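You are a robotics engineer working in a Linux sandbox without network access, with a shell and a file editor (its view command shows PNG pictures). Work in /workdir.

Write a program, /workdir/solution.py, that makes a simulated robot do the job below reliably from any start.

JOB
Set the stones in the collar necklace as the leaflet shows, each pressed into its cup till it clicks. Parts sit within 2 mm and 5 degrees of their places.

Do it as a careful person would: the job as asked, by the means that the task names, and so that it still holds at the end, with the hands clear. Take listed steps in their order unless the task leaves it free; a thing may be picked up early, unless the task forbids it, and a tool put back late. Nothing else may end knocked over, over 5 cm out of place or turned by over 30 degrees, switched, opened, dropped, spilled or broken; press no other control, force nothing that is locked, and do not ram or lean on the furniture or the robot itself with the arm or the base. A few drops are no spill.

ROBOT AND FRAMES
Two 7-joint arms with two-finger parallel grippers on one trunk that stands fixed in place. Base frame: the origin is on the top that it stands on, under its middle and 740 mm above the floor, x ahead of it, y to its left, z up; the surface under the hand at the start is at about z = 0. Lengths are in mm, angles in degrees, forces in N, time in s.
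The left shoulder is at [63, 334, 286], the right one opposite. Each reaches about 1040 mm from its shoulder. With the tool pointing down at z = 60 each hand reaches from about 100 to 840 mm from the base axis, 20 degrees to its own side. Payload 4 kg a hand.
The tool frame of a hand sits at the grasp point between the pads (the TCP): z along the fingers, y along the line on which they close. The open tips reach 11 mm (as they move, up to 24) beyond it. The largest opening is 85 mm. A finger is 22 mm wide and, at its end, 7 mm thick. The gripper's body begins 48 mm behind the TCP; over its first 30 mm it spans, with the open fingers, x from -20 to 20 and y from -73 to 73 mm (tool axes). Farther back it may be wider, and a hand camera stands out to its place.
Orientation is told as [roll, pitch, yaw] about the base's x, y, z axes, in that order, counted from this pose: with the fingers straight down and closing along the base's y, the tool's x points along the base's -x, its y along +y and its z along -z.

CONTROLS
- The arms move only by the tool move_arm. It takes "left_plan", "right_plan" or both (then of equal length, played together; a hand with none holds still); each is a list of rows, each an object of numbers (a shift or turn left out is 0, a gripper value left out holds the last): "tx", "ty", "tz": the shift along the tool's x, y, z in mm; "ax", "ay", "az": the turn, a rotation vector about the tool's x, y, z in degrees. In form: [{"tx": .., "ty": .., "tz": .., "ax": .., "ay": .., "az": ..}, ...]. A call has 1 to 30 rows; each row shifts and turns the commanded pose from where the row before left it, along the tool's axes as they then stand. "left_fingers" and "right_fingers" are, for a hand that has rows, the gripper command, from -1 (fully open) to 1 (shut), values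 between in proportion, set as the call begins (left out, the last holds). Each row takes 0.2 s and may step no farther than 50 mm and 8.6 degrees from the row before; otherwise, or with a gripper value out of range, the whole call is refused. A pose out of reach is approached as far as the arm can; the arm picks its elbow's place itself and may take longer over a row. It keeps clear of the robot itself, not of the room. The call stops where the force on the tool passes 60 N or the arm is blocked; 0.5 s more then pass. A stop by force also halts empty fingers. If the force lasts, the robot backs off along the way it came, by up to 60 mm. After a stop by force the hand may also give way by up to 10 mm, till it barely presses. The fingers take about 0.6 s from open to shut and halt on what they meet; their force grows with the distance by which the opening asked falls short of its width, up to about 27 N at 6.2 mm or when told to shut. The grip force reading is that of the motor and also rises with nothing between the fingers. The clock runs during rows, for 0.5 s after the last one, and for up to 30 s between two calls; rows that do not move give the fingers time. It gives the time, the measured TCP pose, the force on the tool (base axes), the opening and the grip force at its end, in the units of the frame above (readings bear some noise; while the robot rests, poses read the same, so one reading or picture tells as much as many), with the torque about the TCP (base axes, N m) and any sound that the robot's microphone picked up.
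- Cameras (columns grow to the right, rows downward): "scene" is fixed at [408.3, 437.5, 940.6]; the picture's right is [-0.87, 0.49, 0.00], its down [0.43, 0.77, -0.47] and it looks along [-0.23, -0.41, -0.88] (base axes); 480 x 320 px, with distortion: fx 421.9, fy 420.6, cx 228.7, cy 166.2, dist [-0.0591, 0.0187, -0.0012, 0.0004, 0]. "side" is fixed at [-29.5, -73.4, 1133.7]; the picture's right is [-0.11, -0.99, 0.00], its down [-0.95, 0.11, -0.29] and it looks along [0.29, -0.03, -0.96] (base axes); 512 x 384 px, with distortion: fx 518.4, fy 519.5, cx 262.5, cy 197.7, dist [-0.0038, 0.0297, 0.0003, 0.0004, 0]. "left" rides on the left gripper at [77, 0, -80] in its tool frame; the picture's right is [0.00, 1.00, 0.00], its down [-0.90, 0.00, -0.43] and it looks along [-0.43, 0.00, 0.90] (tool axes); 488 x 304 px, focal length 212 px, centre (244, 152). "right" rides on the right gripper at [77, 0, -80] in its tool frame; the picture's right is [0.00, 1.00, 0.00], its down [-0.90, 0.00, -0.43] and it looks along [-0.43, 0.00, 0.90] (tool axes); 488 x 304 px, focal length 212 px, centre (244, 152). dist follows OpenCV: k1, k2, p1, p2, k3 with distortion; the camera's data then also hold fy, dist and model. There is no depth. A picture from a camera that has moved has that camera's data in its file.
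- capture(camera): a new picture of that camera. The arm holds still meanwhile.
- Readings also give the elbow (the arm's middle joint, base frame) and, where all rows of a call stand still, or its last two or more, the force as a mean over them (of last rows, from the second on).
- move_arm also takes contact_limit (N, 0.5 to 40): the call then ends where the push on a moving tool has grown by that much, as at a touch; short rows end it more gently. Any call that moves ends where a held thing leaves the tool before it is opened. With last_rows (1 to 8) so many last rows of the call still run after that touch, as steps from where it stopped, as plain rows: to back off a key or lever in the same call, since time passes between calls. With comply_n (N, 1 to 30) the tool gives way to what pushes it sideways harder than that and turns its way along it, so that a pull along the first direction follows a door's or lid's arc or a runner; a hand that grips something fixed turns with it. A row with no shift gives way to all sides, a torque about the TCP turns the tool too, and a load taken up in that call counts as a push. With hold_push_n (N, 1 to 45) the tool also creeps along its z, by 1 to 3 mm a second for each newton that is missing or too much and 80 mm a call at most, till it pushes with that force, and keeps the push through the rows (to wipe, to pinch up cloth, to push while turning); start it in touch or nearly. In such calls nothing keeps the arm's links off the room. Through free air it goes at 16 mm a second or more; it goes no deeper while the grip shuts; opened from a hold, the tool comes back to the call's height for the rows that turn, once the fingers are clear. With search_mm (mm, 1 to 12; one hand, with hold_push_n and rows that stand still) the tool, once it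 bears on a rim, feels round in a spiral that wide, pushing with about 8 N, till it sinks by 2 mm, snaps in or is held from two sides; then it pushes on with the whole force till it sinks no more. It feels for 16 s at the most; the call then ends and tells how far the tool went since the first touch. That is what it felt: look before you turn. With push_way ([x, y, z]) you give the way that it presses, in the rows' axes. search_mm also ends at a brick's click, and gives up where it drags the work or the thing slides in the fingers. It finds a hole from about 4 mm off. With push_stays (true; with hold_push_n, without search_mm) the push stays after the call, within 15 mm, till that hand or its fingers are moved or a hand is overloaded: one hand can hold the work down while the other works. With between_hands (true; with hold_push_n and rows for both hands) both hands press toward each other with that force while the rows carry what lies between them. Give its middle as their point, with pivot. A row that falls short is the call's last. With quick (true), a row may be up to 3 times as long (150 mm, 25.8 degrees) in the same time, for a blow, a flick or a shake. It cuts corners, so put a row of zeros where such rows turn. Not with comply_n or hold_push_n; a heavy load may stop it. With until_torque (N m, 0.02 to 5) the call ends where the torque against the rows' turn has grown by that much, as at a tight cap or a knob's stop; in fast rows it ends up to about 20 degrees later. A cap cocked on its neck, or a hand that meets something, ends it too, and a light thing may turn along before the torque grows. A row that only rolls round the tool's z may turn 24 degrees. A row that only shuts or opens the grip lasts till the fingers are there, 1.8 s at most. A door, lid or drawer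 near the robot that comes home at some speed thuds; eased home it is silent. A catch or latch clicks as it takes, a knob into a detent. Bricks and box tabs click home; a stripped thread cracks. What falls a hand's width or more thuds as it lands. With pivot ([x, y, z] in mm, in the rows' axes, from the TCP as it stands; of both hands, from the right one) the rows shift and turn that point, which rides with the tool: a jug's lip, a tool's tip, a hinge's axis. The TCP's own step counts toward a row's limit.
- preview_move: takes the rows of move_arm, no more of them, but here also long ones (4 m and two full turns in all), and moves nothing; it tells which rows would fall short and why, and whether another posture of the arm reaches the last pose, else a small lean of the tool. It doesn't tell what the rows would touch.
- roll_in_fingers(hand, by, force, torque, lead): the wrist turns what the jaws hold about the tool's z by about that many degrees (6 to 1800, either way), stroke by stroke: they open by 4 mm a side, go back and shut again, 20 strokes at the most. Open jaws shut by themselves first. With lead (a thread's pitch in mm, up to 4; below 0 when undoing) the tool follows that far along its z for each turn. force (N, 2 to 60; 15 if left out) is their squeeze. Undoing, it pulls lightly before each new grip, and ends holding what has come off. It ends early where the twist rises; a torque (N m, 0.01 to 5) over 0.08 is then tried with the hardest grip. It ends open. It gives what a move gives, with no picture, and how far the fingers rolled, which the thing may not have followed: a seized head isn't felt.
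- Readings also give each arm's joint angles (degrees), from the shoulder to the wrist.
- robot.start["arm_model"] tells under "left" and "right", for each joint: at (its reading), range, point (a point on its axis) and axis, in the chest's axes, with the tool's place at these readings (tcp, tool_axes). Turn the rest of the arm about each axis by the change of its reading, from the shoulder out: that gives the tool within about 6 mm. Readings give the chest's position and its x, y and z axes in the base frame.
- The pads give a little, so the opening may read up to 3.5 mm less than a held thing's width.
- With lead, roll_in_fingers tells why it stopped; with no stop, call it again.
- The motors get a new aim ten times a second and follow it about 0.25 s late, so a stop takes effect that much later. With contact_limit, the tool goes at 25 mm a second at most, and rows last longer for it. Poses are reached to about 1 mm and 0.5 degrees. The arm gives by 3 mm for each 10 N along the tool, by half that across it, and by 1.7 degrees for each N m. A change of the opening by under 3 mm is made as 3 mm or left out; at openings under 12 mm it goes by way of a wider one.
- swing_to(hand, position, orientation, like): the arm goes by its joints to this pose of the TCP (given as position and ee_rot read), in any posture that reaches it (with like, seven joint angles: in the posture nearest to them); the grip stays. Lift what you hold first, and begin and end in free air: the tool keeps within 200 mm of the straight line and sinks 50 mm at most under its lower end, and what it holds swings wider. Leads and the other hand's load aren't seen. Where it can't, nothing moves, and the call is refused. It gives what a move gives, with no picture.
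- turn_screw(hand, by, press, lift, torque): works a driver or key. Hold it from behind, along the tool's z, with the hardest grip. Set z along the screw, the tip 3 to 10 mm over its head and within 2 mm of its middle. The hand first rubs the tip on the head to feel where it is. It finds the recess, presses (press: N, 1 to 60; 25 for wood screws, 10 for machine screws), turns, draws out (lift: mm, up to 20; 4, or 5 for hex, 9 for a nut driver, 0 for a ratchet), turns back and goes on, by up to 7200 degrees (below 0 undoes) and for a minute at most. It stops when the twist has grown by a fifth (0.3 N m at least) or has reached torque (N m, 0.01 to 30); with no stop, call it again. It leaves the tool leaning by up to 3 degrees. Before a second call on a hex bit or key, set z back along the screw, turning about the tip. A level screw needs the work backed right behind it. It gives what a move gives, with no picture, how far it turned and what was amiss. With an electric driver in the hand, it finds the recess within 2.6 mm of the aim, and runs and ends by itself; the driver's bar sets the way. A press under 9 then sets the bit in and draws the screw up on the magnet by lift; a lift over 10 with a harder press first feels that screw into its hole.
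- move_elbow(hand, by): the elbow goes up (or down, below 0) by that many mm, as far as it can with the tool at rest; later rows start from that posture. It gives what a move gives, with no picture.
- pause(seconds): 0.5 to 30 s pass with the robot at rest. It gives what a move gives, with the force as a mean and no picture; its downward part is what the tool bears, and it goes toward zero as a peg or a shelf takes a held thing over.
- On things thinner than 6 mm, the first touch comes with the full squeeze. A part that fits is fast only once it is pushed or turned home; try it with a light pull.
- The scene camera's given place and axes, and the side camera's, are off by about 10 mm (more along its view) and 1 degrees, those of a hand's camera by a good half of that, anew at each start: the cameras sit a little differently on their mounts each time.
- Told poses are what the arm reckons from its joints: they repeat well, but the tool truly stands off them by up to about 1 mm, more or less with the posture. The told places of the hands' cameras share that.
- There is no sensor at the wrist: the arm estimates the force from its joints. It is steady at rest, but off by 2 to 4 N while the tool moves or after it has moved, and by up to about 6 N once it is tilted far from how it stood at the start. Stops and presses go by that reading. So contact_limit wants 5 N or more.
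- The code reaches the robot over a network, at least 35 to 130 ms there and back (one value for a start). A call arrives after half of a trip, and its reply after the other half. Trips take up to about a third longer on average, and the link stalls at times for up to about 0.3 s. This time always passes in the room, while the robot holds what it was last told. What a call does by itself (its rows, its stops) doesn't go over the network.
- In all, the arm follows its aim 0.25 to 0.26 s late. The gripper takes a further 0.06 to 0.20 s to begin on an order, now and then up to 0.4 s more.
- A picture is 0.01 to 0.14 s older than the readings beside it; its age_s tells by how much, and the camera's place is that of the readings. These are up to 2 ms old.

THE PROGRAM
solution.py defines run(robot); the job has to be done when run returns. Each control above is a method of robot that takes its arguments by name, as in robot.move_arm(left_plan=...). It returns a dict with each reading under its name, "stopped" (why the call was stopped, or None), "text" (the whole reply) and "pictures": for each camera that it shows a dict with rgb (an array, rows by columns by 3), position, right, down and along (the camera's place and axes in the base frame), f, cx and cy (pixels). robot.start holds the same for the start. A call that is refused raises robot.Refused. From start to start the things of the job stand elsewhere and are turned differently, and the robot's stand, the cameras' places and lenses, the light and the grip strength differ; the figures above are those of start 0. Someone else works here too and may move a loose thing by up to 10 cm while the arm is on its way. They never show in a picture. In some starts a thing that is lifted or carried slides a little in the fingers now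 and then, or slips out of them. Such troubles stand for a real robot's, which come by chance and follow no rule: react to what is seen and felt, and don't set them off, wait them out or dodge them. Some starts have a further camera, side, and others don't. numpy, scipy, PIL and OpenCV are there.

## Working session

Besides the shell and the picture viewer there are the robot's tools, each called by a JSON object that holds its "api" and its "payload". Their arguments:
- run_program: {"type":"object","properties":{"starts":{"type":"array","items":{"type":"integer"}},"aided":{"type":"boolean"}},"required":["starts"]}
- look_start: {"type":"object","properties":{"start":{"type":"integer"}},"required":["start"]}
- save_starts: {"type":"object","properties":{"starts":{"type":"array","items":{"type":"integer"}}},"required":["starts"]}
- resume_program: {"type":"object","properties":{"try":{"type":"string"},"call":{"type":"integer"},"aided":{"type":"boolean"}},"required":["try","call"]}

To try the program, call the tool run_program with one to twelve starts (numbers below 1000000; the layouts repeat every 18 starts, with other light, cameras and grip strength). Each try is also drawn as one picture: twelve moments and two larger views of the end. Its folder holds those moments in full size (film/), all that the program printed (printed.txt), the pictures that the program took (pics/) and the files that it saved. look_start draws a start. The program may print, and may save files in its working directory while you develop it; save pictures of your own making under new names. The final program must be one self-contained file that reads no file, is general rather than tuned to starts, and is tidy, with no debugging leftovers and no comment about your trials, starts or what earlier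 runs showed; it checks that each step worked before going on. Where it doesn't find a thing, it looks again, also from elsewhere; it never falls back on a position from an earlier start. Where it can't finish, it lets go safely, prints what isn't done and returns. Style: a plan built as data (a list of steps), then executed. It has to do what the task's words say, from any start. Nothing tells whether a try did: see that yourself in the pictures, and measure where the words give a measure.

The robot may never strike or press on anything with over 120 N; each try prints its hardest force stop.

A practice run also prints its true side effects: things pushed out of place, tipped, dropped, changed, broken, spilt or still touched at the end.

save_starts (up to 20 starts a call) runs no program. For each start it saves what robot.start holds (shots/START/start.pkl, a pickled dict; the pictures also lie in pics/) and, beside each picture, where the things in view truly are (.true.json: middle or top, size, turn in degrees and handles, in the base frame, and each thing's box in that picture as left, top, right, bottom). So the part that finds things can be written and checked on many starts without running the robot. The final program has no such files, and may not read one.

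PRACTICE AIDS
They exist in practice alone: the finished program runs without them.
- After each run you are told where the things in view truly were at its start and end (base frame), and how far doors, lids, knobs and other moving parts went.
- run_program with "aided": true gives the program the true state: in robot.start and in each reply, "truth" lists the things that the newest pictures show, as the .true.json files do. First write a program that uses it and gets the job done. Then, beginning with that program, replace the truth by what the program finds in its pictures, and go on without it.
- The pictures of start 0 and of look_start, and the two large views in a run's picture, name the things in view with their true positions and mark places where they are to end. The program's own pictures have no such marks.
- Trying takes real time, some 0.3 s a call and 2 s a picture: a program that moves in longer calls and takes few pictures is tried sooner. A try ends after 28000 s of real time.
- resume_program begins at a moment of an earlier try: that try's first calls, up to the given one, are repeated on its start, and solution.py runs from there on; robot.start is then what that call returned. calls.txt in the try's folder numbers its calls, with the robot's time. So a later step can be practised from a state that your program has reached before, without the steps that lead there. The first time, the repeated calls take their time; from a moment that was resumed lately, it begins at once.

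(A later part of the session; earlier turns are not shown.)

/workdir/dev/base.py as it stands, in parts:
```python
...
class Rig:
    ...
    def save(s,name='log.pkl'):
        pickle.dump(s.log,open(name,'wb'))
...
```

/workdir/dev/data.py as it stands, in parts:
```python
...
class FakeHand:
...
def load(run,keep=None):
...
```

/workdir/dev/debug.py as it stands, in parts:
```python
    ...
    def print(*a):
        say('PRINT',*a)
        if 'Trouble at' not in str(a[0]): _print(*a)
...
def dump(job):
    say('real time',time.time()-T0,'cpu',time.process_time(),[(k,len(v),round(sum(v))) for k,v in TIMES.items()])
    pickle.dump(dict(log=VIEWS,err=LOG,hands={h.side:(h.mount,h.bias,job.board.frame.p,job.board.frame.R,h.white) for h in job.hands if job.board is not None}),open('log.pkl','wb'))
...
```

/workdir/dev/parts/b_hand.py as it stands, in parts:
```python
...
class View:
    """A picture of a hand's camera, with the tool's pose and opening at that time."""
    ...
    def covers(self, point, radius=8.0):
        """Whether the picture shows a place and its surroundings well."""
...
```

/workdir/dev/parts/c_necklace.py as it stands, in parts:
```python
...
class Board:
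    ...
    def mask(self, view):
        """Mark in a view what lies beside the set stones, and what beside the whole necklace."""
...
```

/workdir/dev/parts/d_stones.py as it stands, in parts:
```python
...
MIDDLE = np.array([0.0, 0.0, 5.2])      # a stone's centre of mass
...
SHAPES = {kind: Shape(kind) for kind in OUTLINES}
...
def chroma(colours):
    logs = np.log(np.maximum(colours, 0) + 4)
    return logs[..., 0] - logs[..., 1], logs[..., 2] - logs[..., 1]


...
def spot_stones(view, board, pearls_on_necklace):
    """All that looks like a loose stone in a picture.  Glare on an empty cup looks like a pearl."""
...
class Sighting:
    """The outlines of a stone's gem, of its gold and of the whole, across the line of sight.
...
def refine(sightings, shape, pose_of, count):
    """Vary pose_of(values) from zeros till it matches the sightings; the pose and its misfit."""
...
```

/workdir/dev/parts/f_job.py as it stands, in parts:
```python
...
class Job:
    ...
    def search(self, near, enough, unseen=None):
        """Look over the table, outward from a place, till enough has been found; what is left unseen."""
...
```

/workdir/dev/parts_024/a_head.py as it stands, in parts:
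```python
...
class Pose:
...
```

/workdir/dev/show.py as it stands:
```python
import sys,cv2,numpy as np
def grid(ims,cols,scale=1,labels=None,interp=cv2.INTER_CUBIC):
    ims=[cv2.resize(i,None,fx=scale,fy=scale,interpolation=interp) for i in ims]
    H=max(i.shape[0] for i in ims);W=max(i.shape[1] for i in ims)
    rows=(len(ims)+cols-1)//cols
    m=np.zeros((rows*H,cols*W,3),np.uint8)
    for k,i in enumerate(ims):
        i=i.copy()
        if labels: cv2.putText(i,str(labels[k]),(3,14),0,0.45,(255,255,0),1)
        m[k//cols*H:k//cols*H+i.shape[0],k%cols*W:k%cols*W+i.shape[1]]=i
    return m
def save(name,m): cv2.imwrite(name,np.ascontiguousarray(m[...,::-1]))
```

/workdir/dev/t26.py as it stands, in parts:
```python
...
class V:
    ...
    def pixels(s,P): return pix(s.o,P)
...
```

```bash
cd /workdir; grep -E "calibrated|switch|top |seat \(0 0" runs/025_start74/dbg.txt | cut -c1-120; grep -h calibrated runs/02[345]_start*/dbg.txt | sed 's/.*calibrated \(\w*\) \[.*\] \[0.00 0.00 \(.*\)\] \[.*/\1 \2/' | awk '{printf "%s%s ", substr($1,1,1),$2}'; echo; grep -h '  top ' runs/02[345]_start*/dbg.txt | python -c "
import sys,re,numpy as np
F=np.array([float(re.findall(r'\[(.*?)\]',l)[0].split()[2]) for l in sys.stdin]); print(len(F),np.histogram(F,np.arange(-2,3,.25)))"; sed -n 1,16p runs/025_start61/dbg.txt | cut -c1-150; cd dev; cat > t28.py <<'E'
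from data import *
V=load('025_start61',lambda e:e['tag'] in (66,72,75,94,171,174))
ims=[]
for v in V:
    im=v.rgb.copy(); v.board.mask(v); print(v.tag,v.hand.white)
    for s in spot_stones(v,v.board,False):
        p=v.pixels(s.middle); cv2.putText(im,str(s.kind)[:4],(int(p[0])+12,int(p[1])),0,0.4,(255,255,0),1)
    ims.append(im)
save('o.png',grid(ims,3))
E
python t28.py
```

```text
#19 calibrated left [-1.46 -0.28 -2.60 0.22 -0.09 0.36] [0.00 0.00 -0.13] [401.7 -118.1 0.00] 179.96 0.39
#19 switch to right
#38 calibrated right [2.09 2.09 -2.56 -0.19 -0.25 0.16] [0.00 0.00 -0.23] [401.3 -117.8 0.00] 179.98 0.32
#89   seat (0 0 0) [-0.25 -0.16 -0.00] [-2.70 -0.60 11.6]
#94   top [-0.38 0.20 -0.10] [-3.20 0.70 11.3] 0.00
#112   seat (0 0 0) [-0.36 0.29 -0.10] [-3.70 -0.70 9.30]
#117   top [0.18 -0.38 -0.30] [-3.10 -0.60 12.1] 0.00
#135   seat (0 0 0) [0.20 0.68 -0.10] [-3.80 -1.10 9.10]
#140   top [0.10 0.17 -0.20] [-3.00 -0.40 11.6] 0.00
#162   seat (0 0 0) [0.50 0.97 0.00] [-3.40 -1.40 8.00]
#167   top [-0.24 0.11 0.00] [-3.90 -0.80 11.4] 0.00
#173 switch to left
#193   seat (0 0 0) [0.48 -0.31 -0.50] [0.00 2.50 5.10]
#198   top [0.05 -0.98 -0.30] [-0.10 2.30 6.20] 0.00
#234   seat (0 0 0) [-0.12 -0.12 0.00] [-0.50 3.00 6.10]
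#239   top [0.56 0.11 -0.10] [-1.30 1.50 7.30] 0.00
#257   seat (0 0 0) [0.53 -0.19 -0.20] [0.40 3.90 5.10]
#262   top [0.57 -1.06 -0.10] [-0.40 0.30 5.70] 0.00
#271 switch to right
#288   seat (0 0 0) [0.32 -0.22 -0.39] [-4.30 0.30 11.1]
#293   top [1.08 0.19 -0.20] [-2.60 0.40 11.4] 0.00
#299 switch to left
#316   seat (0 0 0) [0.97 -0.17 -0.00] [2.10 3.10 7.10]
#321   top [-0.04 -0.63 -0.30] [0.30 1.80 8.30] 0.00
#327 switch to right
#344   seat (0 0 0) [0.14 0.39 1.40] [-4.60 0.20 14.8]
#357   top [-1.23 0.41 -0.10] [-3.70 1.10 9.50] 0.00
#376   seat (0 0 0) [-0.23 -0.28 -0.10] [-3.40 1.50 9.00]
#381   top [0.60 -0.05 0.00] [-1.40 0.00 9.10] 0.00
#401   seat (0 0 0) [-0.09 0.20 -0.20] [-3.80 1.00 13.3]
#406   top [0.35 0.32 -0.10] [-3.20 -0.20 12.7] 0.00
#460   seat (0 0 0) [-0.01 -0.49 1.80] [-4.10 -0.60 12.8]
#474   top [0.17 -0.59 -0.40] [-3.60 0.50 10.1] 0.00
#483 switch to left
#501   seat (0 0 0) [0.00 0.04 -0.30] [-1.50 1.40 6.30]
#506   top [0.87 0.05 -0.40] [1.30 1.80 6.30] 0.00
#512 switch to right
#530   seat (0 0 0) [0.67 0.39 -0.50] [-4.30 -0.10 11.7]
#535   top [0.30 0.14 -0.20] [-4.30 1.40 12.9] 0.00
l-0.33 r-0.83 l-0.63 r-0.43 l0.17 r-0.13 l-0.43 r-0.33 l-0.23 r-0.43 l-0.03 r-0.13 l-1.23 r-0.33 l-0.63 r-0.73 l-0.23 r-0.33 l-0.03 r-0.43 l-0.43 r0.00 l0.17 r-0.23 l-0.23 r-0.23 l-0.63 r-0.33 l0.07 r-0.63 l-0.43 r-0.03 l-0.33 r-0.23 l-0.83 r-0.33 l-0.03 r-0.23 l-0.23 r-0.33 l-1.03 r-0.63 l0.07 r-0.33 l0.07 r-0.33 l-0.33 r-0.33 l-0.33 r-0.23 l-0.53 r0.27 l-0.23 r-0.43 l-0.43 r-0.13 l-0.43 r-0.03 l-0.83 r-0.03 l-0.33 r-0.93 l-0.13 r-0.23 l-0.53 r-0.43 l-0.33 r-0.23 l-0.53 r-0.43 l-0.03 r-0.23 
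542 (array([  0,   0,   2,   2,   0,   5, 113, 222, 184,  12,   2,   0,   0,
         0,   0,   0,   0,   0,   0]), array([-2.  , -1.75, -1.5 , -1.25, -1.  , -0.75, -0.5 , -0.25,  0.  ,
        0.25,  0.5 ,  0.75,  1.  ,  1.25,  1.5 ,  1.75,  2.  ,  2.25,
        2.5 ,  2.75]))
#0 STEP arm
#2 STEP camera
#19 calibrated left [-1.09 2.72 0.81 0.56 0.43 -0.12] [0.00 0.00 -0.53] [402.3 -117.7 0.00] 180.00 0.48
#19 STEP camera
#19 switch to right
#39 calibrated right [-3.28 -4.68 -4.37 -0.10 0.53 -0.13] [0.00 0.00 0.27] [402.6 -119.1 0.00] 179.84 0.51
#39 STEP stones
#42   searched [320.0 -10.0 10.0] 182 7
#45   searched [378.5 97.7 10.0] 157 11
#48   searched [113.3 -116.7 10.0] 128 11
#51   searched [376.7 223.3 10.0] 111 12
#54   searched [373.3 -263.3 10.0] 73 14
#57   searched [262.9 281.4 10.0] 61 15
#57 CUP pearl
#60   fit pearl 1 None T:squa [248.0, 181.0, 16.0] y-7.0 t0
#63   fit pearl 2 None T:squa [248.0, 181.0, 16.0] y-7.0 t0
66 [0.95 1.   1.05]
72 [0.95 1.   1.05]
75 [0.95 1.   1.05]
94 [0.95 1.   1.05]
171 [0.95 1.   1.05]
174 [0.95 1.   1.05]
```

View /workdir/dev/o.png

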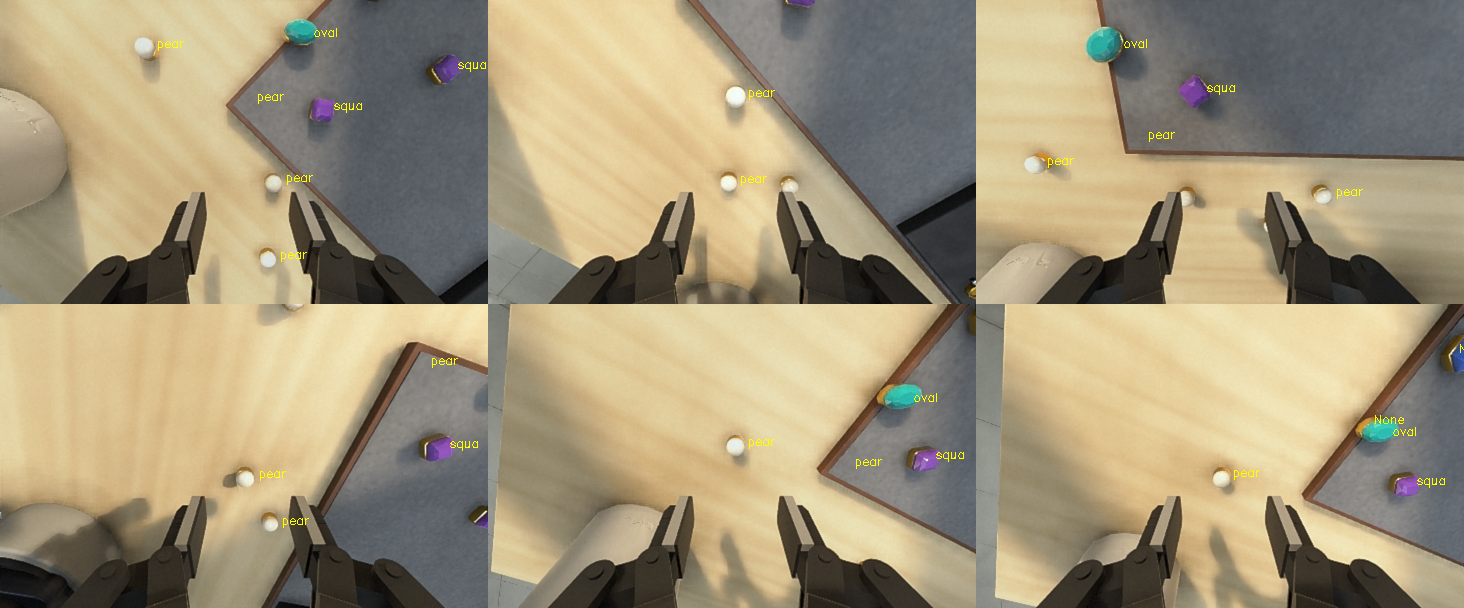

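```bash
cd /workdir/dev; cat > t29.py <<'E'
# all pearl fits with truth
from data import *
out=[]
for d in sorted(glob.glob('/workdir/runs/02[01345]_start*')):
    run=d.split('/')[-1]; tags={}
    for l in open(d+'/dbg.txt'):
        m=re.search(r'#(\d+)\s+fit \w+ (\d) .*T:pear \[(.*?)\] y([-\d.]+) t(\d+)',l)
        if m and m[5]=='0': tags[int(m[1])]=np.array(eval(m[3]))
    for v in load(run,lambda e:e['tag'] in tags):
        P=tags[v.tag]-[0,0,0.8]; c=np.round(v.pixels(P)).astype(int)
        if not v.covers(P,4) or np.linalg.norm(v.camera.p-P)>200 or P[2]>20: continue
        v.board.mask(v); v.P=P; v.e=None; v.truth=None
        cut=lambda im:cv2.copyMakeBorder(im,64,64,64,64,cv2.BORDER_CONSTANT)[c[1]:c[1]+128,c[0]:c[0]+128].copy()
        out.append(dict(run=run,tag=v.tag,P=P,rgb=cut(v.rgb),free=cut(v.free).astype(np.uint8),white=v.hand.white,cam=(v.camera.p,v.camera.R),f=v.focal,c=v.middle-c+64,board=(v.board.frame.p,v.board.frame.R)))
print(len(out)); pickle.dump(out,open('pearls.pkl','wb'))
E
python t29.py; cat > t30.py <<'E'
from data import *
R=pickle.load(open('pearls.pkl','rb'))
def mk(o):
    v=View.__new__(View); v.rgb=o['rgb']; v.hand=FakeHand(0,0); v.hand.white=o['white']; v.camera=Pose(*o['cam']); v.focal=o['f']; v.middle=o['c']
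    v.free=v.beside_stones=v.beside_necklace=o['free'].astype(np.float32); return v
def score(o):
    v=mk(o); s=Sighting(v,o['P'],'pearl')
    if not s.outlines: return 9,9,s
    pose,c=refine([s],SHAPES['pearl'],lambda x:Pose(o['P']-MIDDLE+[x[0],x[1],0],np.eye(3)),2)
    return c,np.linalg.norm(pose(MIDDLE)-o['P']),s
if __name__=='__main__':
    S=[score(o)[:2] for o in R]; S=np.array(S)
    print('misfit',np.histogram(S[:,0],[0,.1,.2,.3,.45,.6,1,5,10])[0],'err',np.histogram(S[:,1],[0,1,1.5,2,2.5,3,5,10])[0])
    ims=[];lab=[]
    for i in np.argsort(-S[:,0])[:24]:
        c,e,s=score(R[i]); col,gem,gold=s.debug; im=np.clip(col,0,255).astype(np.uint8).copy()
        for m,k in ((gem,(0,0,255)),(gold,(255,0,0))): cv2.drawContours(im,cv2.findContours(m.astype(np.uint8),0,1)[0],-1,k,1)
        ims.append(im); lab.append(f"{R[i]['run'][-2:]}#{R[i]['tag']} {c:.2f} {e:.1f}")
    save('o.png',grid(ims,8,1,lab))
E
python t30.py
```

```text
508
misfit [398  88  11   4   1   5   1   0] err [339 130  32   6   0   1   0]
```

View /workdir/dev/o.png

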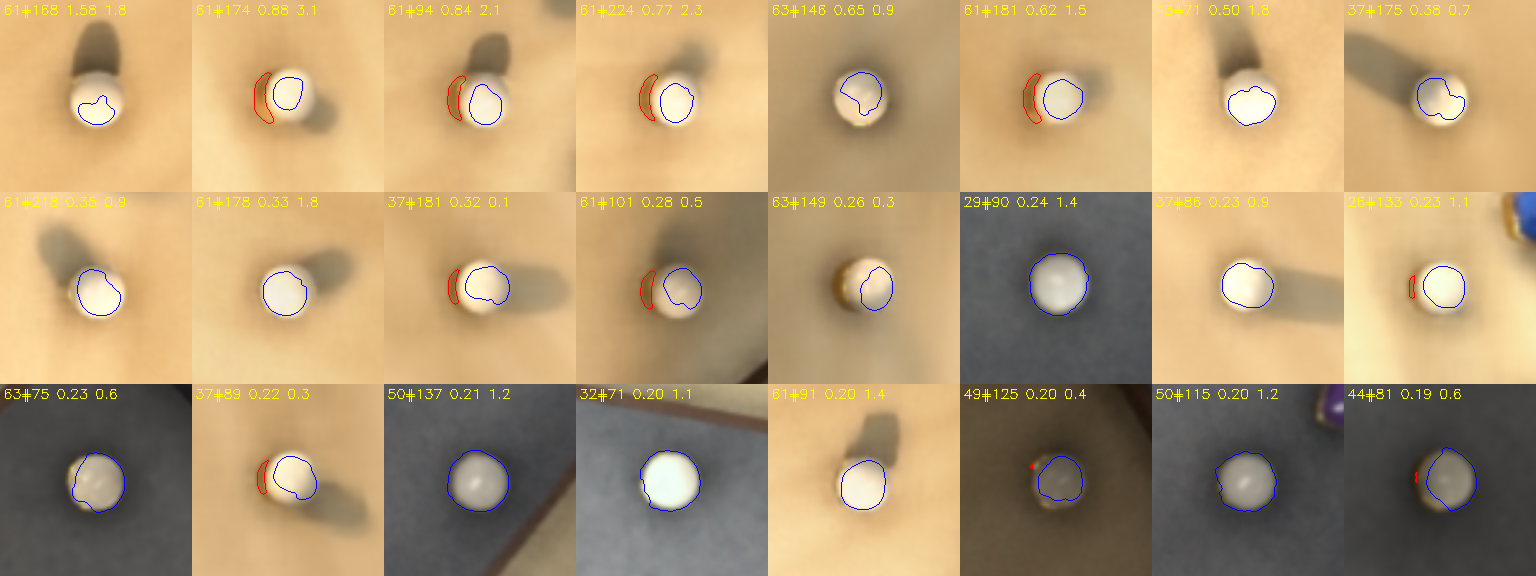

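```bash
cd /workdir/dev; cat > t31.py <<'E'
from t30 import *
A=[]
for o in R:
    if o['P'][2]>10: continue
    s=Sighting(mk(o),o['P'],'pearl'); col=s.debug[0]; st=np.arange(-24,24,.25); off=np.hypot(*np.meshgrid(st,st))
    red,blue=chroma(col); ring=(off>12)&(off<18)&(col.sum(-1)>30); core=off<3
    A.append((np.median(red[ring]),np.median(blue[ring]),np.median(red[core]),np.median(blue[core]),np.median(col[ring][:,1]),np.median(col[core][:,1]),int(o['run'][-2:])))
A=np.array(A); q=[0,1,5,25,50,75,95,99,100]
for n,x in (('wood red',A[:,0]),('wood blue',A[:,1]),('pearl red',A[:,2]),('pearl blue',A[:,3]),('d red',A[:,2]-A[:,0]),('d blue',A[:,3]-A[:,1]),('ratio',A[:,5]/A[:,4])): print(n,np.percentile(x,q))
print(A[np.argsort(A[:,3])[:14]])
print(A[np.argsort(A[:,3]-A[:,1])[:8]])
E
python t31.py
```

```text
wood red [0.08 0.08 0.1  0.11 0.12 0.13 0.18 0.2  0.22]
wood blue [-0.39 -0.36 -0.33 -0.28 -0.25 -0.24 -0.23 -0.22 -0.2 ]
pearl red [-0.05 -0.02 -0.01  0.02  0.03  0.05  0.08  0.1   0.11]
pearl blue [-0.2  -0.18 -0.15 -0.12 -0.1  -0.09 -0.07 -0.04 -0.04]
d red [-0.17 -0.16 -0.14 -0.09 -0.08 -0.08 -0.06 -0.05 -0.04]
d blue [0.09 0.11 0.12 0.14 0.16 0.16 0.21 0.25 0.29]
ratio [0.95 1.03 1.09 1.23 1.29 1.38 1.53 1.66 1.7 ]
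[[  0.22  -0.39   0.1   -0.2  185.49 224.6   61.  ]
 [  0.15  -0.29   0.11  -0.19 156.55 209.38  63.  ]
 [  0.19  -0.35   0.06  -0.18 173.84 243.04  37.  ]
 [  0.15  -0.29   0.1   -0.18 155.09 174.2   63.  ]
 [  0.16  -0.3    0.1   -0.18 149.39 207.2   63.  ]
 [  0.17  -0.32   0.1   -0.18 130.83 189.96  61.  ]
 [  0.14  -0.27   0.1   -0.18 120.28 145.11  44.  ]
 [  0.19  -0.33   0.06  -0.17 168.86 236.32  37.  ]
 [  0.2   -0.36   0.09  -0.17 175.86 213.06  37.  ]
 [  0.15  -0.3    0.08  -0.17  96.51 126.39  54.  ]
 [  0.17  -0.32   0.09  -0.17 159.38 233.35  43.  ]
 [  0.15  -0.3    0.07  -0.17 115.48 159.57  54.  ]
 [  0.16  -0.32   0.08  -0.17 116.31 159.52  54.  ]
 [  0.16  -0.28   0.09  -0.16 151.23 199.45  61.  ]]
[[  0.14  -0.27   0.1   -0.18 120.28 145.11  44.  ]
 [  0.09  -0.2    0.03  -0.11  94.38 123.06  23.  ]
 [  0.15  -0.29   0.11  -0.19 156.55 209.38  63.  ]
 [  0.14  -0.26   0.09  -0.15 139.56 153.61  44.  ]
 [  0.12  -0.26   0.06  -0.15 126.96 166.75  71.  ]
 [  0.15  -0.29   0.1   -0.18 155.09 174.2   63.  ]
 [  0.14  -0.26   0.08  -0.14 115.21 129.54  53.  ]
 [  0.12  -0.24   0.06  -0.13 126.69 134.64  36.  ]]
```

```bash
cd /workdir; ls; ls dev dev/parts; cat dev/build.sh; wc -l dev/parts/*
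```

```text
__pycache__
dev
pics
runs
shots
solution.py
start0
dev:
a.png
a.txt
b.png
b.txt
base.py
build.sh
c.png
collect1.py
data.py
debug.py
e1.py
e2.py
e3.py
e4.py
fill0.pkl
fill1.pkl
m_left0.png
m_left1.png
m_right0.png
m_right1.png
m_scene0.png
m_scene1.png
m_side0.png
m_side1.png
mont.py
neck1.pkl
neck1.py
new.txt
new8.txt
o.png
o1.txt
o2.txt
old.txt
p1.py
p1a.txt
p2.py
p3.py
p4.py
parts
parts_013
parts_019
parts_021
parts_024
pearls.pkl
probe1.py
rounds.pkl
rounds_v.pkl
show.py
spot0.pkl
spot1.pkl
t1.py
t10.py
t10s.py
t11.py
t12.py
t13.py
t14.py
t15.py
t16.py
t17.py
t17s.py
t18.py
t19.py
t1a.txt
t1b.txt
t2.py
t20.py
t21.py
t22.py
t23.py
t24.py
t25.py
t26.py
t27.py
t28.py
t29.py
t3.py
t30.py
t31.py
t4.py
t5.py
t6.py
t7.py
t7s.py
t8.py
t9.py
truths.py
v1.py
v10.py
v2.py
v3.py
v4.py
v5.py
v6.py
v7.py
v8.py
v9.py
vis.py
w1.py
w10.py
w2.py
w3.pkl
w3.py
w4.py
w5.py
w6.py
w7.py
w8.py
w9.py
x1.py
x2.py

dev/parts:
a_head.py
b_hand.py
c_necklace.py
d_stones.py
e_plan.py
f_job.py
#!/bin/bash
# build.sh [final | extra files]
cd /workdir
if [ "$1" = final ]; then cat dev/parts/[a-z]_*.py | grep -v '# DBG$' > solution.py
else cat dev/parts/[a-z]_*.py dev/debug.py "$@" > solution.py; fi
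python -m py_compile solution.py && wc -l solution.py
  181 dev/parts/a_head.py
  293 dev/parts/b_hand.py
  218 dev/parts/c_necklace.py
  352 dev/parts/d_stones.py
  269 dev/parts/e_plan.py
  482 dev/parts/f_job.py
 1795 total
```

```bash
cd /workdir; cat dev/parts/a_head.py dev/parts/b_hand.py
```

```text
"""Set the stones in the collar necklace, in the order of the leaflet.

Each hand calibrates its camera on the necklace.  The stones are then found, turned gem up where
they lie otherwise, carried to their cups, seated, and pressed with the shut fingertips till they
snap in.  Lengths are in mm, angles in degrees, forces in N.
"""
import functools
import itertools
from dataclasses import dataclass, field, replace

import cv2
import numpy as np
from scipy.ndimage import find_objects, median_filter
from scipy.optimize import least_squares
from scipy.spatial import ConvexHull
from scipy.spatial.transform import Rotation

# ------------------------------------------------------------------------------------------------
# The leaflet and the parts
# ------------------------------------------------------------------------------------------------

# The leaflet's steps: (step, kind of stone, its cup's place along and across the necklace's axis,
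# from the middle of the neck ring).
LEAFLET = [
    (2, "pearl", 69.3, 29.2), (2, "pearl", 69.3, -29.2),
    (2, "pearl", 28.8, 71.2), (2, "pearl", 28.8, -71.2),
    (3, "round", 75.0, 0.0), (3, "round", 53.1, 54.1), (3, "round", 53.1, -54.1),
    (4, "oval", 102.0, 20.4), (4, "oval", 102.0, -20.4),
    (4, "oval", 58.4, 87.6), (4, "oval", 58.4, -87.6),
    (5, "square", 86.8, 58.2), (5, "square", 86.8, -58.2),
    (6, "teardrop", 167.0, 0.0), (6, "hexagon", 131.0, 0.0),
]

TABLE_Z, MAT_Z, PAD_Z, RIM_Z = 0.0, 10.0, 22.0, 27.0
SEATED_Z, HOME_Z = 25.3, 24.0         # a stone's underside, loose in its cup and snapped in
MAT_BOX = (-79.5, 197.3, -348.3, 348.3)   # extents along and across the necklace's axis
PAD_BOX = (-73.0, 190.3, -109.5, 109.5)
RIM_WIDTH = 1.95                      # from a stone's outline to the outside of its cup
NECK_RING = (-2.5, 60.5)              # its middle along the axis, and its radius
STONE_HEIGHT, BAND_TOP, CHAMFER = 12.0, 6.6, 0.7

# The parts of the robot that stand on the table, as (x, y, radius, top).
COLUMNS = np.array([(0, 0, 48, 1000), (48, 0, 28, 125), (60, 330, 52, 1000), (60, -330, 52, 1000)], float)


def polygon(half_length, half_width, corners):
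    angles = np.arange(corners) * 2 * np.pi / corners
    return np.column_stack([half_length * np.cos(angles), half_width * np.sin(angles)])


# The outlines of the stones as they sit in the necklace, counterclockwise.
OUTLINES = {
    "pearl": polygon(7, 7, 12),
    "round": polygon(9, 9, 12),
    "oval": polygon(11, 7.5, 12),
    "square": np.array([(9.2, 1.4), (1.4, 9.2), (-1.4, 9.2), (-9.2, 1.4),
                        (-9.2, -1.4), (-1.4, -9.2), (1.4, -9.2), (9.2, -1.4)]),
    "hexagon": polygon(10.5, 10.5, 6),
    "teardrop": np.array([(14, 0), (12.66, 5), (9, 8.66), (4, 10), (-1, 8.66), (-8.8, 4.2),
                          (-13.3, 0), (-8.8, -4.2), (-1, -8.66), (4, -10), (9, -8.66), (12.66, -5)]),
}
RADII = {kind: np.linalg.norm(outline, axis=1).max() for kind, outline in OUTLINES.items()}
SYMMETRY = {"pearl": 30, "round": 30, "oval": 180, "square": 90, "hexagon": 60, "teardrop": 360}


class Trouble(Exception):
    """A step did not work; the caller looks again and tries anew."""


# ------------------------------------------------------------------------------------------------
# Geometry
# ------------------------------------------------------------------------------------------------

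UP = np.array([0.0, 0.0, 1.0])
FINGERS_DOWN = np.diag([-1.0, 1.0, -1.0])


def unit(vector):
    return vector / np.linalg.norm(vector, axis=-1, keepdims=True)


def turn(rotation_vector):
    return Rotation.from_rotvec(np.array(rotation_vector, float), degrees=True).as_matrix()


def turn_vector(matrix):
    return Rotation.from_matrix(matrix).as_rotvec(degrees=True)


def about_z(angle):
    cos, sin = np.cos(np.radians(angle)), np.sin(np.radians(angle))
    return np.array([[cos, -sin, 0], [sin, cos, 0], [0, 0, 1.0]])


def bearing(vector):
    return float(np.degrees(np.arctan2(vector[1], vector[0])))


def heading(angle):
    return about_z(angle)[:, 0]


def wrap(angle, period=360.0):
    return (angle + period / 2) % period - period / 2


def angle_between(a, b):
    return float(np.degrees(np.arctan2(np.linalg.norm(np.cross(a, b)), np.dot(a, b))))


@dataclass
class Pose:
    p: np.ndarray
    R: np.ndarray

    def __call__(self, points):
        return np.asarray(points, float) @ self.R.T + self.p

    def local(self, points):
        return (np.asarray(points, float) - self.p) @ self.R

    def __matmul__(self, other):
        return Pose(self(other.p), self.R @ other.R)

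    def inverse(self):
        return Pose(-self.p @ self.R, self.R.T)

    def shifted(self, shift):
        return Pose(self.p + shift, self.R)

    def at_height(self, z):
        return Pose(np.array([self.p[0], self.p[1], z]), self.R)

    @property
    def tilt(self):
        return angle_between(self.R[:, 2], UP)


def tool_pose(point, yaw, pitch=0.0):
    """The tool pointing down; a positive pitch lifts the camera's side, about the closing line."""
    return Pose(np.array(point, float), about_z(yaw) @ turn([0, pitch, 0]) @ FINGERS_DOWN)


def yaw_and_lean(rotation):
    """Split a tool orientation into a turn about the vertical and the lean that follows it."""
    whole = rotation @ FINGERS_DOWN
    yaw = float(np.degrees(np.arctan2(whole[1, 0] - whole[0, 1], whole[0, 0] + whole[1, 1])))
    return yaw, turn_vector(about_z(-yaw) @ whole)


def with_z(points, z):
    points = np.asarray(points, float)
    return np.concatenate([points, np.full(points.shape[:-1] + (1,), float(z))], axis=-1)


def edge_normals(outline):
    along = unit(np.roll(outline, -1, axis=0) - outline)
    return np.column_stack([along[:, 1], -along[:, 0]])


def grown(outline, by):
    after = edge_normals(outline)
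    before = np.roll(after, 1, axis=0)
    return outline + by * (before + after) / (1 + (before * after).sum(axis=1, keepdims=True))


def along_outline(outline, count):
    """Evenly spaced points of an outline, with their outward normals."""
    edges = np.roll(outline, -1, axis=0) - outline
    lengths = np.linalg.norm(edges, axis=1)
    starts = np.concatenate([[0], np.cumsum(lengths)])
    way = (np.arange(count) + 0.5) * starts[-1] / count
    edge = np.searchsorted(starts, way) - 1
    points = outline[edge] + edges[edge] * ((way - starts[edge]) / lengths[edge])[:, None]
    return points, edge_normals(outline)[edge]


def box_corners(xs, ys, zs):
    return np.array(list(itertools.product(xs, ys, zs)), float)


# ------------------------------------------------------------------------------------------------
# Hands and their cameras
# ------------------------------------------------------------------------------------------------

FULL_OPENING, PAD_HALF_WIDTH, PAD_THICKNESS = 85.0, 11.0, 7.0
CAMERA_IN_TOOL = np.array([77.0, 0.0, -80.0])
UPPER_ARM, FOREARM, WRIST_TO_TCP = 421.0, 314.5, 310.0
PARK_RADIUS, PARK_Z = 295.0, 300.0
PRESS_FORCES = (18, 26, 32, 38, 44, 49)
SIDEWAYS_GIVE = 0.4     # how far the arm yields to a sideways push, in mm per N


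def tip_reach(opening):
    """How far the fingertips stand beyond the TCP; the fingers swing on links of 57 mm."""
    return 24.4 - 57 + float(np.sqrt(57 ** 2 - (opening / 2 - 5.5) ** 2))


def finger_solids(opening):
    """The corners of the convex pieces of both fingers, in the tool frame."""
    tip, inner = tip_reach(opening), opening / 2
    pieces = [
        box_corners((-11, 11), (inner, inner + PAD_THICKNESS), (tip - 38, tip)),
        box_corners((-8, 8), (inner + 6, inner + 15), (tip - 45, tip - 6)),
        np.vstack([box_corners((-15, 15), (inner + 1, inner + 24), (tip - 38, tip - 48)),
                   box_corners((-21, 21), (4, 50 + 0.32 * opening), (-52,))]),
    ]
    palm = box_corners((-32, 32), (-42, 42), (-52, -70))
    return [piece * [1, side, 1] for piece in pieces for side in (1, -1)] + [palm]


def sample(image, pixels):
    """Bilinear values of an image at (column, row) places."""
    flat = np.ascontiguousarray(pixels.reshape(-1, pixels.shape[-2], 2), np.float32)
    values = cv2.remap(image, flat, None, cv2.INTER_LINEAR, borderMode=cv2.BORDER_CONSTANT)
    return values.reshape(pixels.shape[:-1] + image.shape[2:])


def fill_hull(image, pixels, value):
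    hull = cv2.convexHull(np.round(np.clip(pixels, -4000, 4000) * 16).astype(np.int32))
    cv2.fillConvexPoly(image, hull, value, shift=4)


class View:
    """A picture of a hand's camera, with the tool's pose and opening at that time."""

    def __init__(self, hand, picture):
        self.hand, self.rgb = hand, picture["rgb"]
        self.focal = picture["f"]
        self.middle = np.array([picture["cx"], picture["cy"]]) - 0.5
        axes = np.column_stack([picture["right"], picture["down"], picture["along"]])
        self.told = Pose(np.array(picture["position"], float), turn(turn_vector(axes)))
        self.told_tool, self.opening = hand.told, hand.opening
        self.refresh()

    def refresh(self):
        """Apply the hand's present calibration, and mark what the fingers leave in sight."""
        self.camera = self.camera_with(self.hand.mount).shifted(-self.hand.bias)
        self.tool = self.told_tool.shifted(-self.hand.bias)
        hidden = np.zeros(self.rgb.shape[:2], np.uint8)
        for solid in finger_solids(self.opening):
            fill_hull(hidden, self.pixels(self.tool(solid)), 1)
        self.free = 1.0 - cv2.dilate(hidden, np.ones((3, 3), np.uint8)).astype(np.float32)
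        self.beside_stones = self.beside_necklace = self.free

    def camera_with(self, mount):
        return self.told @ Pose(mount[:3], turn(mount[3:]))

    def pixels(self, points, camera=None):
        local = (camera or self.camera).local(points)
        return local[..., :2] / np.maximum(local[..., 2:], 1.0) * self.focal + self.middle

    def rays(self, pixels):
        return with_z((np.asarray(pixels, float) - self.middle) / self.focal, 1) @ self.camera.R.T

    def on_level(self, pixels, z):
        rays = self.rays(pixels)
        return self.camera.p + rays * (z - self.camera.p[2]) / np.minimum(rays[..., 2:], -1e-3)

    def covers(self, point, radius=8.0):
        """Whether the picture shows a place and its surroundings well."""
        around = np.vstack([point + with_z(polygon(radius, radius, 8), 0), point])
        to_camera, sight = self.camera.p - point, np.linspace(point, self.camera.p, 25)[:, None]
        hidden = (np.linalg.norm(sight[..., :2] - COLUMNS[:, :2], axis=2) < COLUMNS[:, 2] + 4) & (
            sight[..., 2] < COLUMNS[:, 3])
        return bool(np.linalg.norm(to_camera) < 380 and angle_between(to_camera, UP) < 52
                    and not hidden.any() and sample(self.free, self.pixels(around)).min() > 0.5)


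class Hand:
    """One arm with its gripper and camera.  Poses are in the frame in which the board was measured."""

    def __init__(self, robot, side):
        self.robot, self.side = robot, side
        self.outward = 1 if side == "left" else -1
        model = robot.start["arm_model"][side]
        chest = np.array(robot.start["chest position"], float)
        self.shoulder = chest + [model["point"][0][0], model["point"][0][1], model["point"][1][2]]
        self.roll_sign = np.sign(model["axis"][6][2])
        self.mount = np.zeros(6)    # the camera's shift and turn from where it is told to be
        self.bias = np.zeros(3)     # told position less true position
        self.white = np.ones(3)     # the colour that this camera gives to the grey mat
        self.parked = False
        self.snapped = False        # a stone was heard to snap in, and not to pop out since
        self.read(robot.start)
        self.aim = self.told        # the commanded pose, a mean over so many readings
        self.readings = 2

    def read(self, reply):
        angles = reply[self.side + "_ee_rot"]
        self.told = Pose(np.array(reply[self.side + "_position"], float),
                         Rotation.from_euler("xyz", angles, degrees=True).as_matrix() @ FINGERS_DOWN)
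        self.force = np.array(reply[self.side + "_wrist_force"], float)
        self.opening = reply[self.side + "_finger_gap"]
        self.joints = reply[self.side + "_joint angles"]
        heard = str(reply.get("heard"))
        if "snap" in heard or "pop" in heard:
            self.snapped = heard.rfind("snap") > heard.rfind("pop")

    @property
    def pose(self):
        return self.told.shifted(-self.bias)

    @property
    def goal(self):
        """The commanded pose, from which the next rows start."""
        return self.aim.shifted(-self.bias)

    def look(self):
        return View(self, self.robot.capture(camera=self.side)["pictures"][self.side])

    def rows(self, poses, step=45.0, angle=8.0):
        """The rows that lead through these poses, each with the commanded pose at its end."""
        rows, at = [], self.aim
        for pose in poses:
            shift = pose.p + self.bias - at.p
            spin = turn_vector(at.R.T @ pose.R)
            if np.linalg.norm(spin) < 0.02:
                spin = np.zeros(3)
            count = int(np.ceil(max(np.linalg.norm(shift) / step, np.linalg.norm(spin) / angle, 1)))
            for _ in range(count):
                values = np.concatenate([shift @ at.R, spin]) / count
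                at = Pose(at.p + shift / count, at.R @ turn(spin / count))
                rows.append((dict(zip(("tx", "ty", "tz", "ax", "ay", "az"), values.tolist())), at))
        return rows

    def command(self, control, **arguments):
        """Call a control that moves the arm; tell whether it ended at an expected touch."""
        try:
            reply = getattr(self.robot, control)(**arguments)
        except self.robot.Refused as refusal:
            raise Trouble(str(refusal)) from refusal
        self.read(reply)
        short = [text for key, text in reply.items() if "out of reach" in key]
        touched = "as much as was asked" in (reply["stopped"] or "")
        if short or (reply["stopped"] and not touched):
            self.aim, self.readings = self.told, 1
            raise Trouble(reply["stopped"] or f"the {self.side} arm fell short at {short[0]}")
        return touched

    def move(self, *poses, step=45.0, opening=None, contact=None, pushing=False):
        """Go through the poses.  With a contact limit, tell whether the tool touched something."""
        rows = self.rows(poses, step)
        options = {} if contact is None else {"contact_limit": contact}
        if opening is not None:
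            options[self.side + "_fingers"] = float(1 - 2 * min(opening / FULL_OPENING, 1))
        for first in range(0, len(rows), 30):
            part, before = rows[first:first + 30], self.aim
            touched = self.command("move_arm", **{self.side + "_plan": [row for row, _ in part]}, **options)
            self.aim = part[-1][1]
            if touched:
                way = unit(self.aim.p - before.p)
                self.aim, self.readings = self.aim.shifted(way * ((self.told.p - self.aim.p) @ way)), 2
                return True
        LOG.append((NCALL[0], self.side, (self.told.p - self.aim.p).round(2), np.round(turn_vector(self.told.R @ self.aim.R.T), 2), len(rows), self.readings))  # DBG
        if contact is None and not pushing and len(rows) > 1:
            self.settle_aim()
        return False

    def settle_aim(self):
        """Draw the commanded pose toward a reading in free air; begin anew where they have parted."""
        shift, spin = self.told.p - self.aim.p, turn_vector(self.told.R @ self.aim.R.T)
        parted = np.linalg.norm(shift) > 5 or np.linalg.norm(spin) > 1.2
        self.readings = 1 if parted else min(self.readings + 1, 6)
        self.aim = Pose(self.aim.p + shift / self.readings, turn(spin / self.readings) @ self.aim.R)

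    def grip(self, opening):
        self.move(self.goal, opening=opening)

    def make_up(self, point):
        """Aim beyond a point that friction in the joints leaves the tool short of; by how much."""
        lead = np.zeros(3)
        for _ in range(2):
            short = point - self.pose.p
            if np.linalg.norm(short) > 1.2:
                lead += np.clip(short, -4, 4)
                self.move(Pose(point + lead, self.goal.R), pushing=True)
                say('   made up', short, point - self.pose.p)  # DBG
        return lead

    def probe(self, pose):
        """Come down on a pose from above with about 8 N; how far over it the tool comes to rest."""
        self.move(self.goal.at_height(pose.p[2] + 5), *(pose.shifted(z * UP) for z in (5, 3, 1, -1, -4)),
                  pushing=True)
        return self.pose.p[2] - pose.p[2]

    def press(self, pose, unloaded):
        """Push harder step by step till something snaps, aiming aside so that the push stays plumb."""
        for force in PRESS_FORCES:
            if self.snapped:
                return
            felt, lead = self.force - unloaded, self.goal.p - pose.p
            lead = (lead + SIDEWAYS_GIVE * felt * [1, 1, 0]) * np.clip(force / max(felt[2], 1.0), 0.8, 2.5)
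            self.move(pose.shifted(np.clip(lead, [-10, -10, -36], [10, 10, 0])), pushing=True)
            say('   press', lead, self.pose.p - pose.p, self.force - unloaded, self.snapped)  # DBG

    def polar(self, pose):
        """Radius and bearing from the shoulder, height, yaw against that bearing, and lean."""
        offset = pose.p - self.shoulder
        yaw, lean = yaw_and_lean(pose.R)
        return np.array([np.hypot(*offset[:2]), bearing(offset), pose.p[2],
                         (yaw - bearing(offset)) % 360, *lean])

    def from_polar(self, values):
        radius, direction, z, twist = values[:4]
        point = with_z((self.shoulder + radius * heading(direction))[:2], z)
        return Pose(point, about_z(direction + twist) @ turn(values[4:]) @ FINGERS_DOWN)

    def route(self, *poses, start=None):
        """A way round the shoulder through the poses that keeps the last joint off its ends."""
        at = self.polar(start or self.goal)
        by_joint = 180 + self.roll_sign * self.joints[6]
        if np.allclose(at, self.polar(self.goal)) and np.linalg.norm(at[4:]) < 15:
            at[3] = by_joint + wrap(at[3] - by_joint)
        way = []
        for pose in poses:
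            to = self.polar(pose)
            change = to - at
            arc = np.radians(abs(change[1])) * max(at[0], to[0])
            angle = np.hypot(change[1] + change[3], np.linalg.norm(change[4:]))
            count = int(np.ceil(max(np.hypot(arc, np.hypot(change[0], change[2])) / 42, angle / 7.5, 1)))
            way += [self.from_polar(at + change * i / count) for i in range(1, count + 1)]
            at = to
        return way

    def can_follow(self, way):
        """Ask the robot whether the arm gets along this way."""
        keep = np.unique(np.linspace(0, len(way) - 1, min(len(way), 30)).round().astype(int))
        rows = self.rows([way[i] for i in keep], step=1000.0, angle=180.0)
        reply = self.robot.preview_move(**{self.side + "_plan": [row for row, _ in rows]})
        say('   preview', [text for key, text in reply.items() if "fall short" in key]) if any("fall short" in key for key in reply) else 0  # DBG
        return not any("fall short" in key for key in reply)

    def strain(self, pose):
        """How awkward a pose is with the elbow up: 0 is easy, from 1 on it is out of reach."""
        to_wrist = pose.p - WRIST_TO_TCP * pose.R[:, 2] - self.shoulder
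        span = np.linalg.norm(to_wrist)
        if not 250 < span < 725:
            return 2.0
        pitch_axis = unit(np.cross(UP, to_wrist))
        drop = np.arccos((span ** 2 + FOREARM ** 2 - UPPER_ARM ** 2) / (2 * span * FOREARM))
        forearm = turn(pitch_axis * np.degrees(drop)) @ to_wrist / span
        bend_axis = unit(np.cross(forearm, pose.R[:, 2]))
        bend = angle_between(forearm, pose.R[:, 2])
        swivel = angle_between(bend_axis, pitch_axis)
        roll = angle_between(bend_axis, -pose.R[:, 1])
        return max(0.0, (290 - span) / 40, (span - 680) / 45, (25 - bend) / 18, (bend - 95) / 17,
                   (swivel - 80) / 40, (roll - 120) / 35)

    def beside_shoulder(self, direction):
        twist = 90 if self.polar(self.goal)[3] < 180 else 270
        return self.from_polar(np.array([PARK_RADIUS, self.outward * direction, PARK_Z, twist, 0, 0, 0]))

    def swing(self, pose):
        """Go to a pose by the joints, ending with the elbow up and the wrist unflipped."""
        _, direction, _, twist = self.polar(pose)[:4]
        like = [-direction, 25, 0, 100, 0, 55, self.roll_sign * (twist - 180)]
        angles = Rotation.from_matrix(pose.R @ FINGERS_DOWN).as_euler("xyz", degrees=True)
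        self.command("swing_to", hand=self.side, position=(pose.p + self.bias).tolist(),
                     orientation=angles.tolist(), like=[float(angle) for angle in like])
        self.aim, self.readings = self.told, 1

    def park(self):
        """Fold the arm away to the rear, where the other arm has room beside its base."""
        if not self.parked:
            self.move(*self.route(self.beside_shoulder(0), self.beside_shoulder(140)), opening=0)
            self.parked = True

    def unpark(self):
        if self.parked:
            self.parked = False
            self.move(*self.route(self.beside_shoulder(0)))
```

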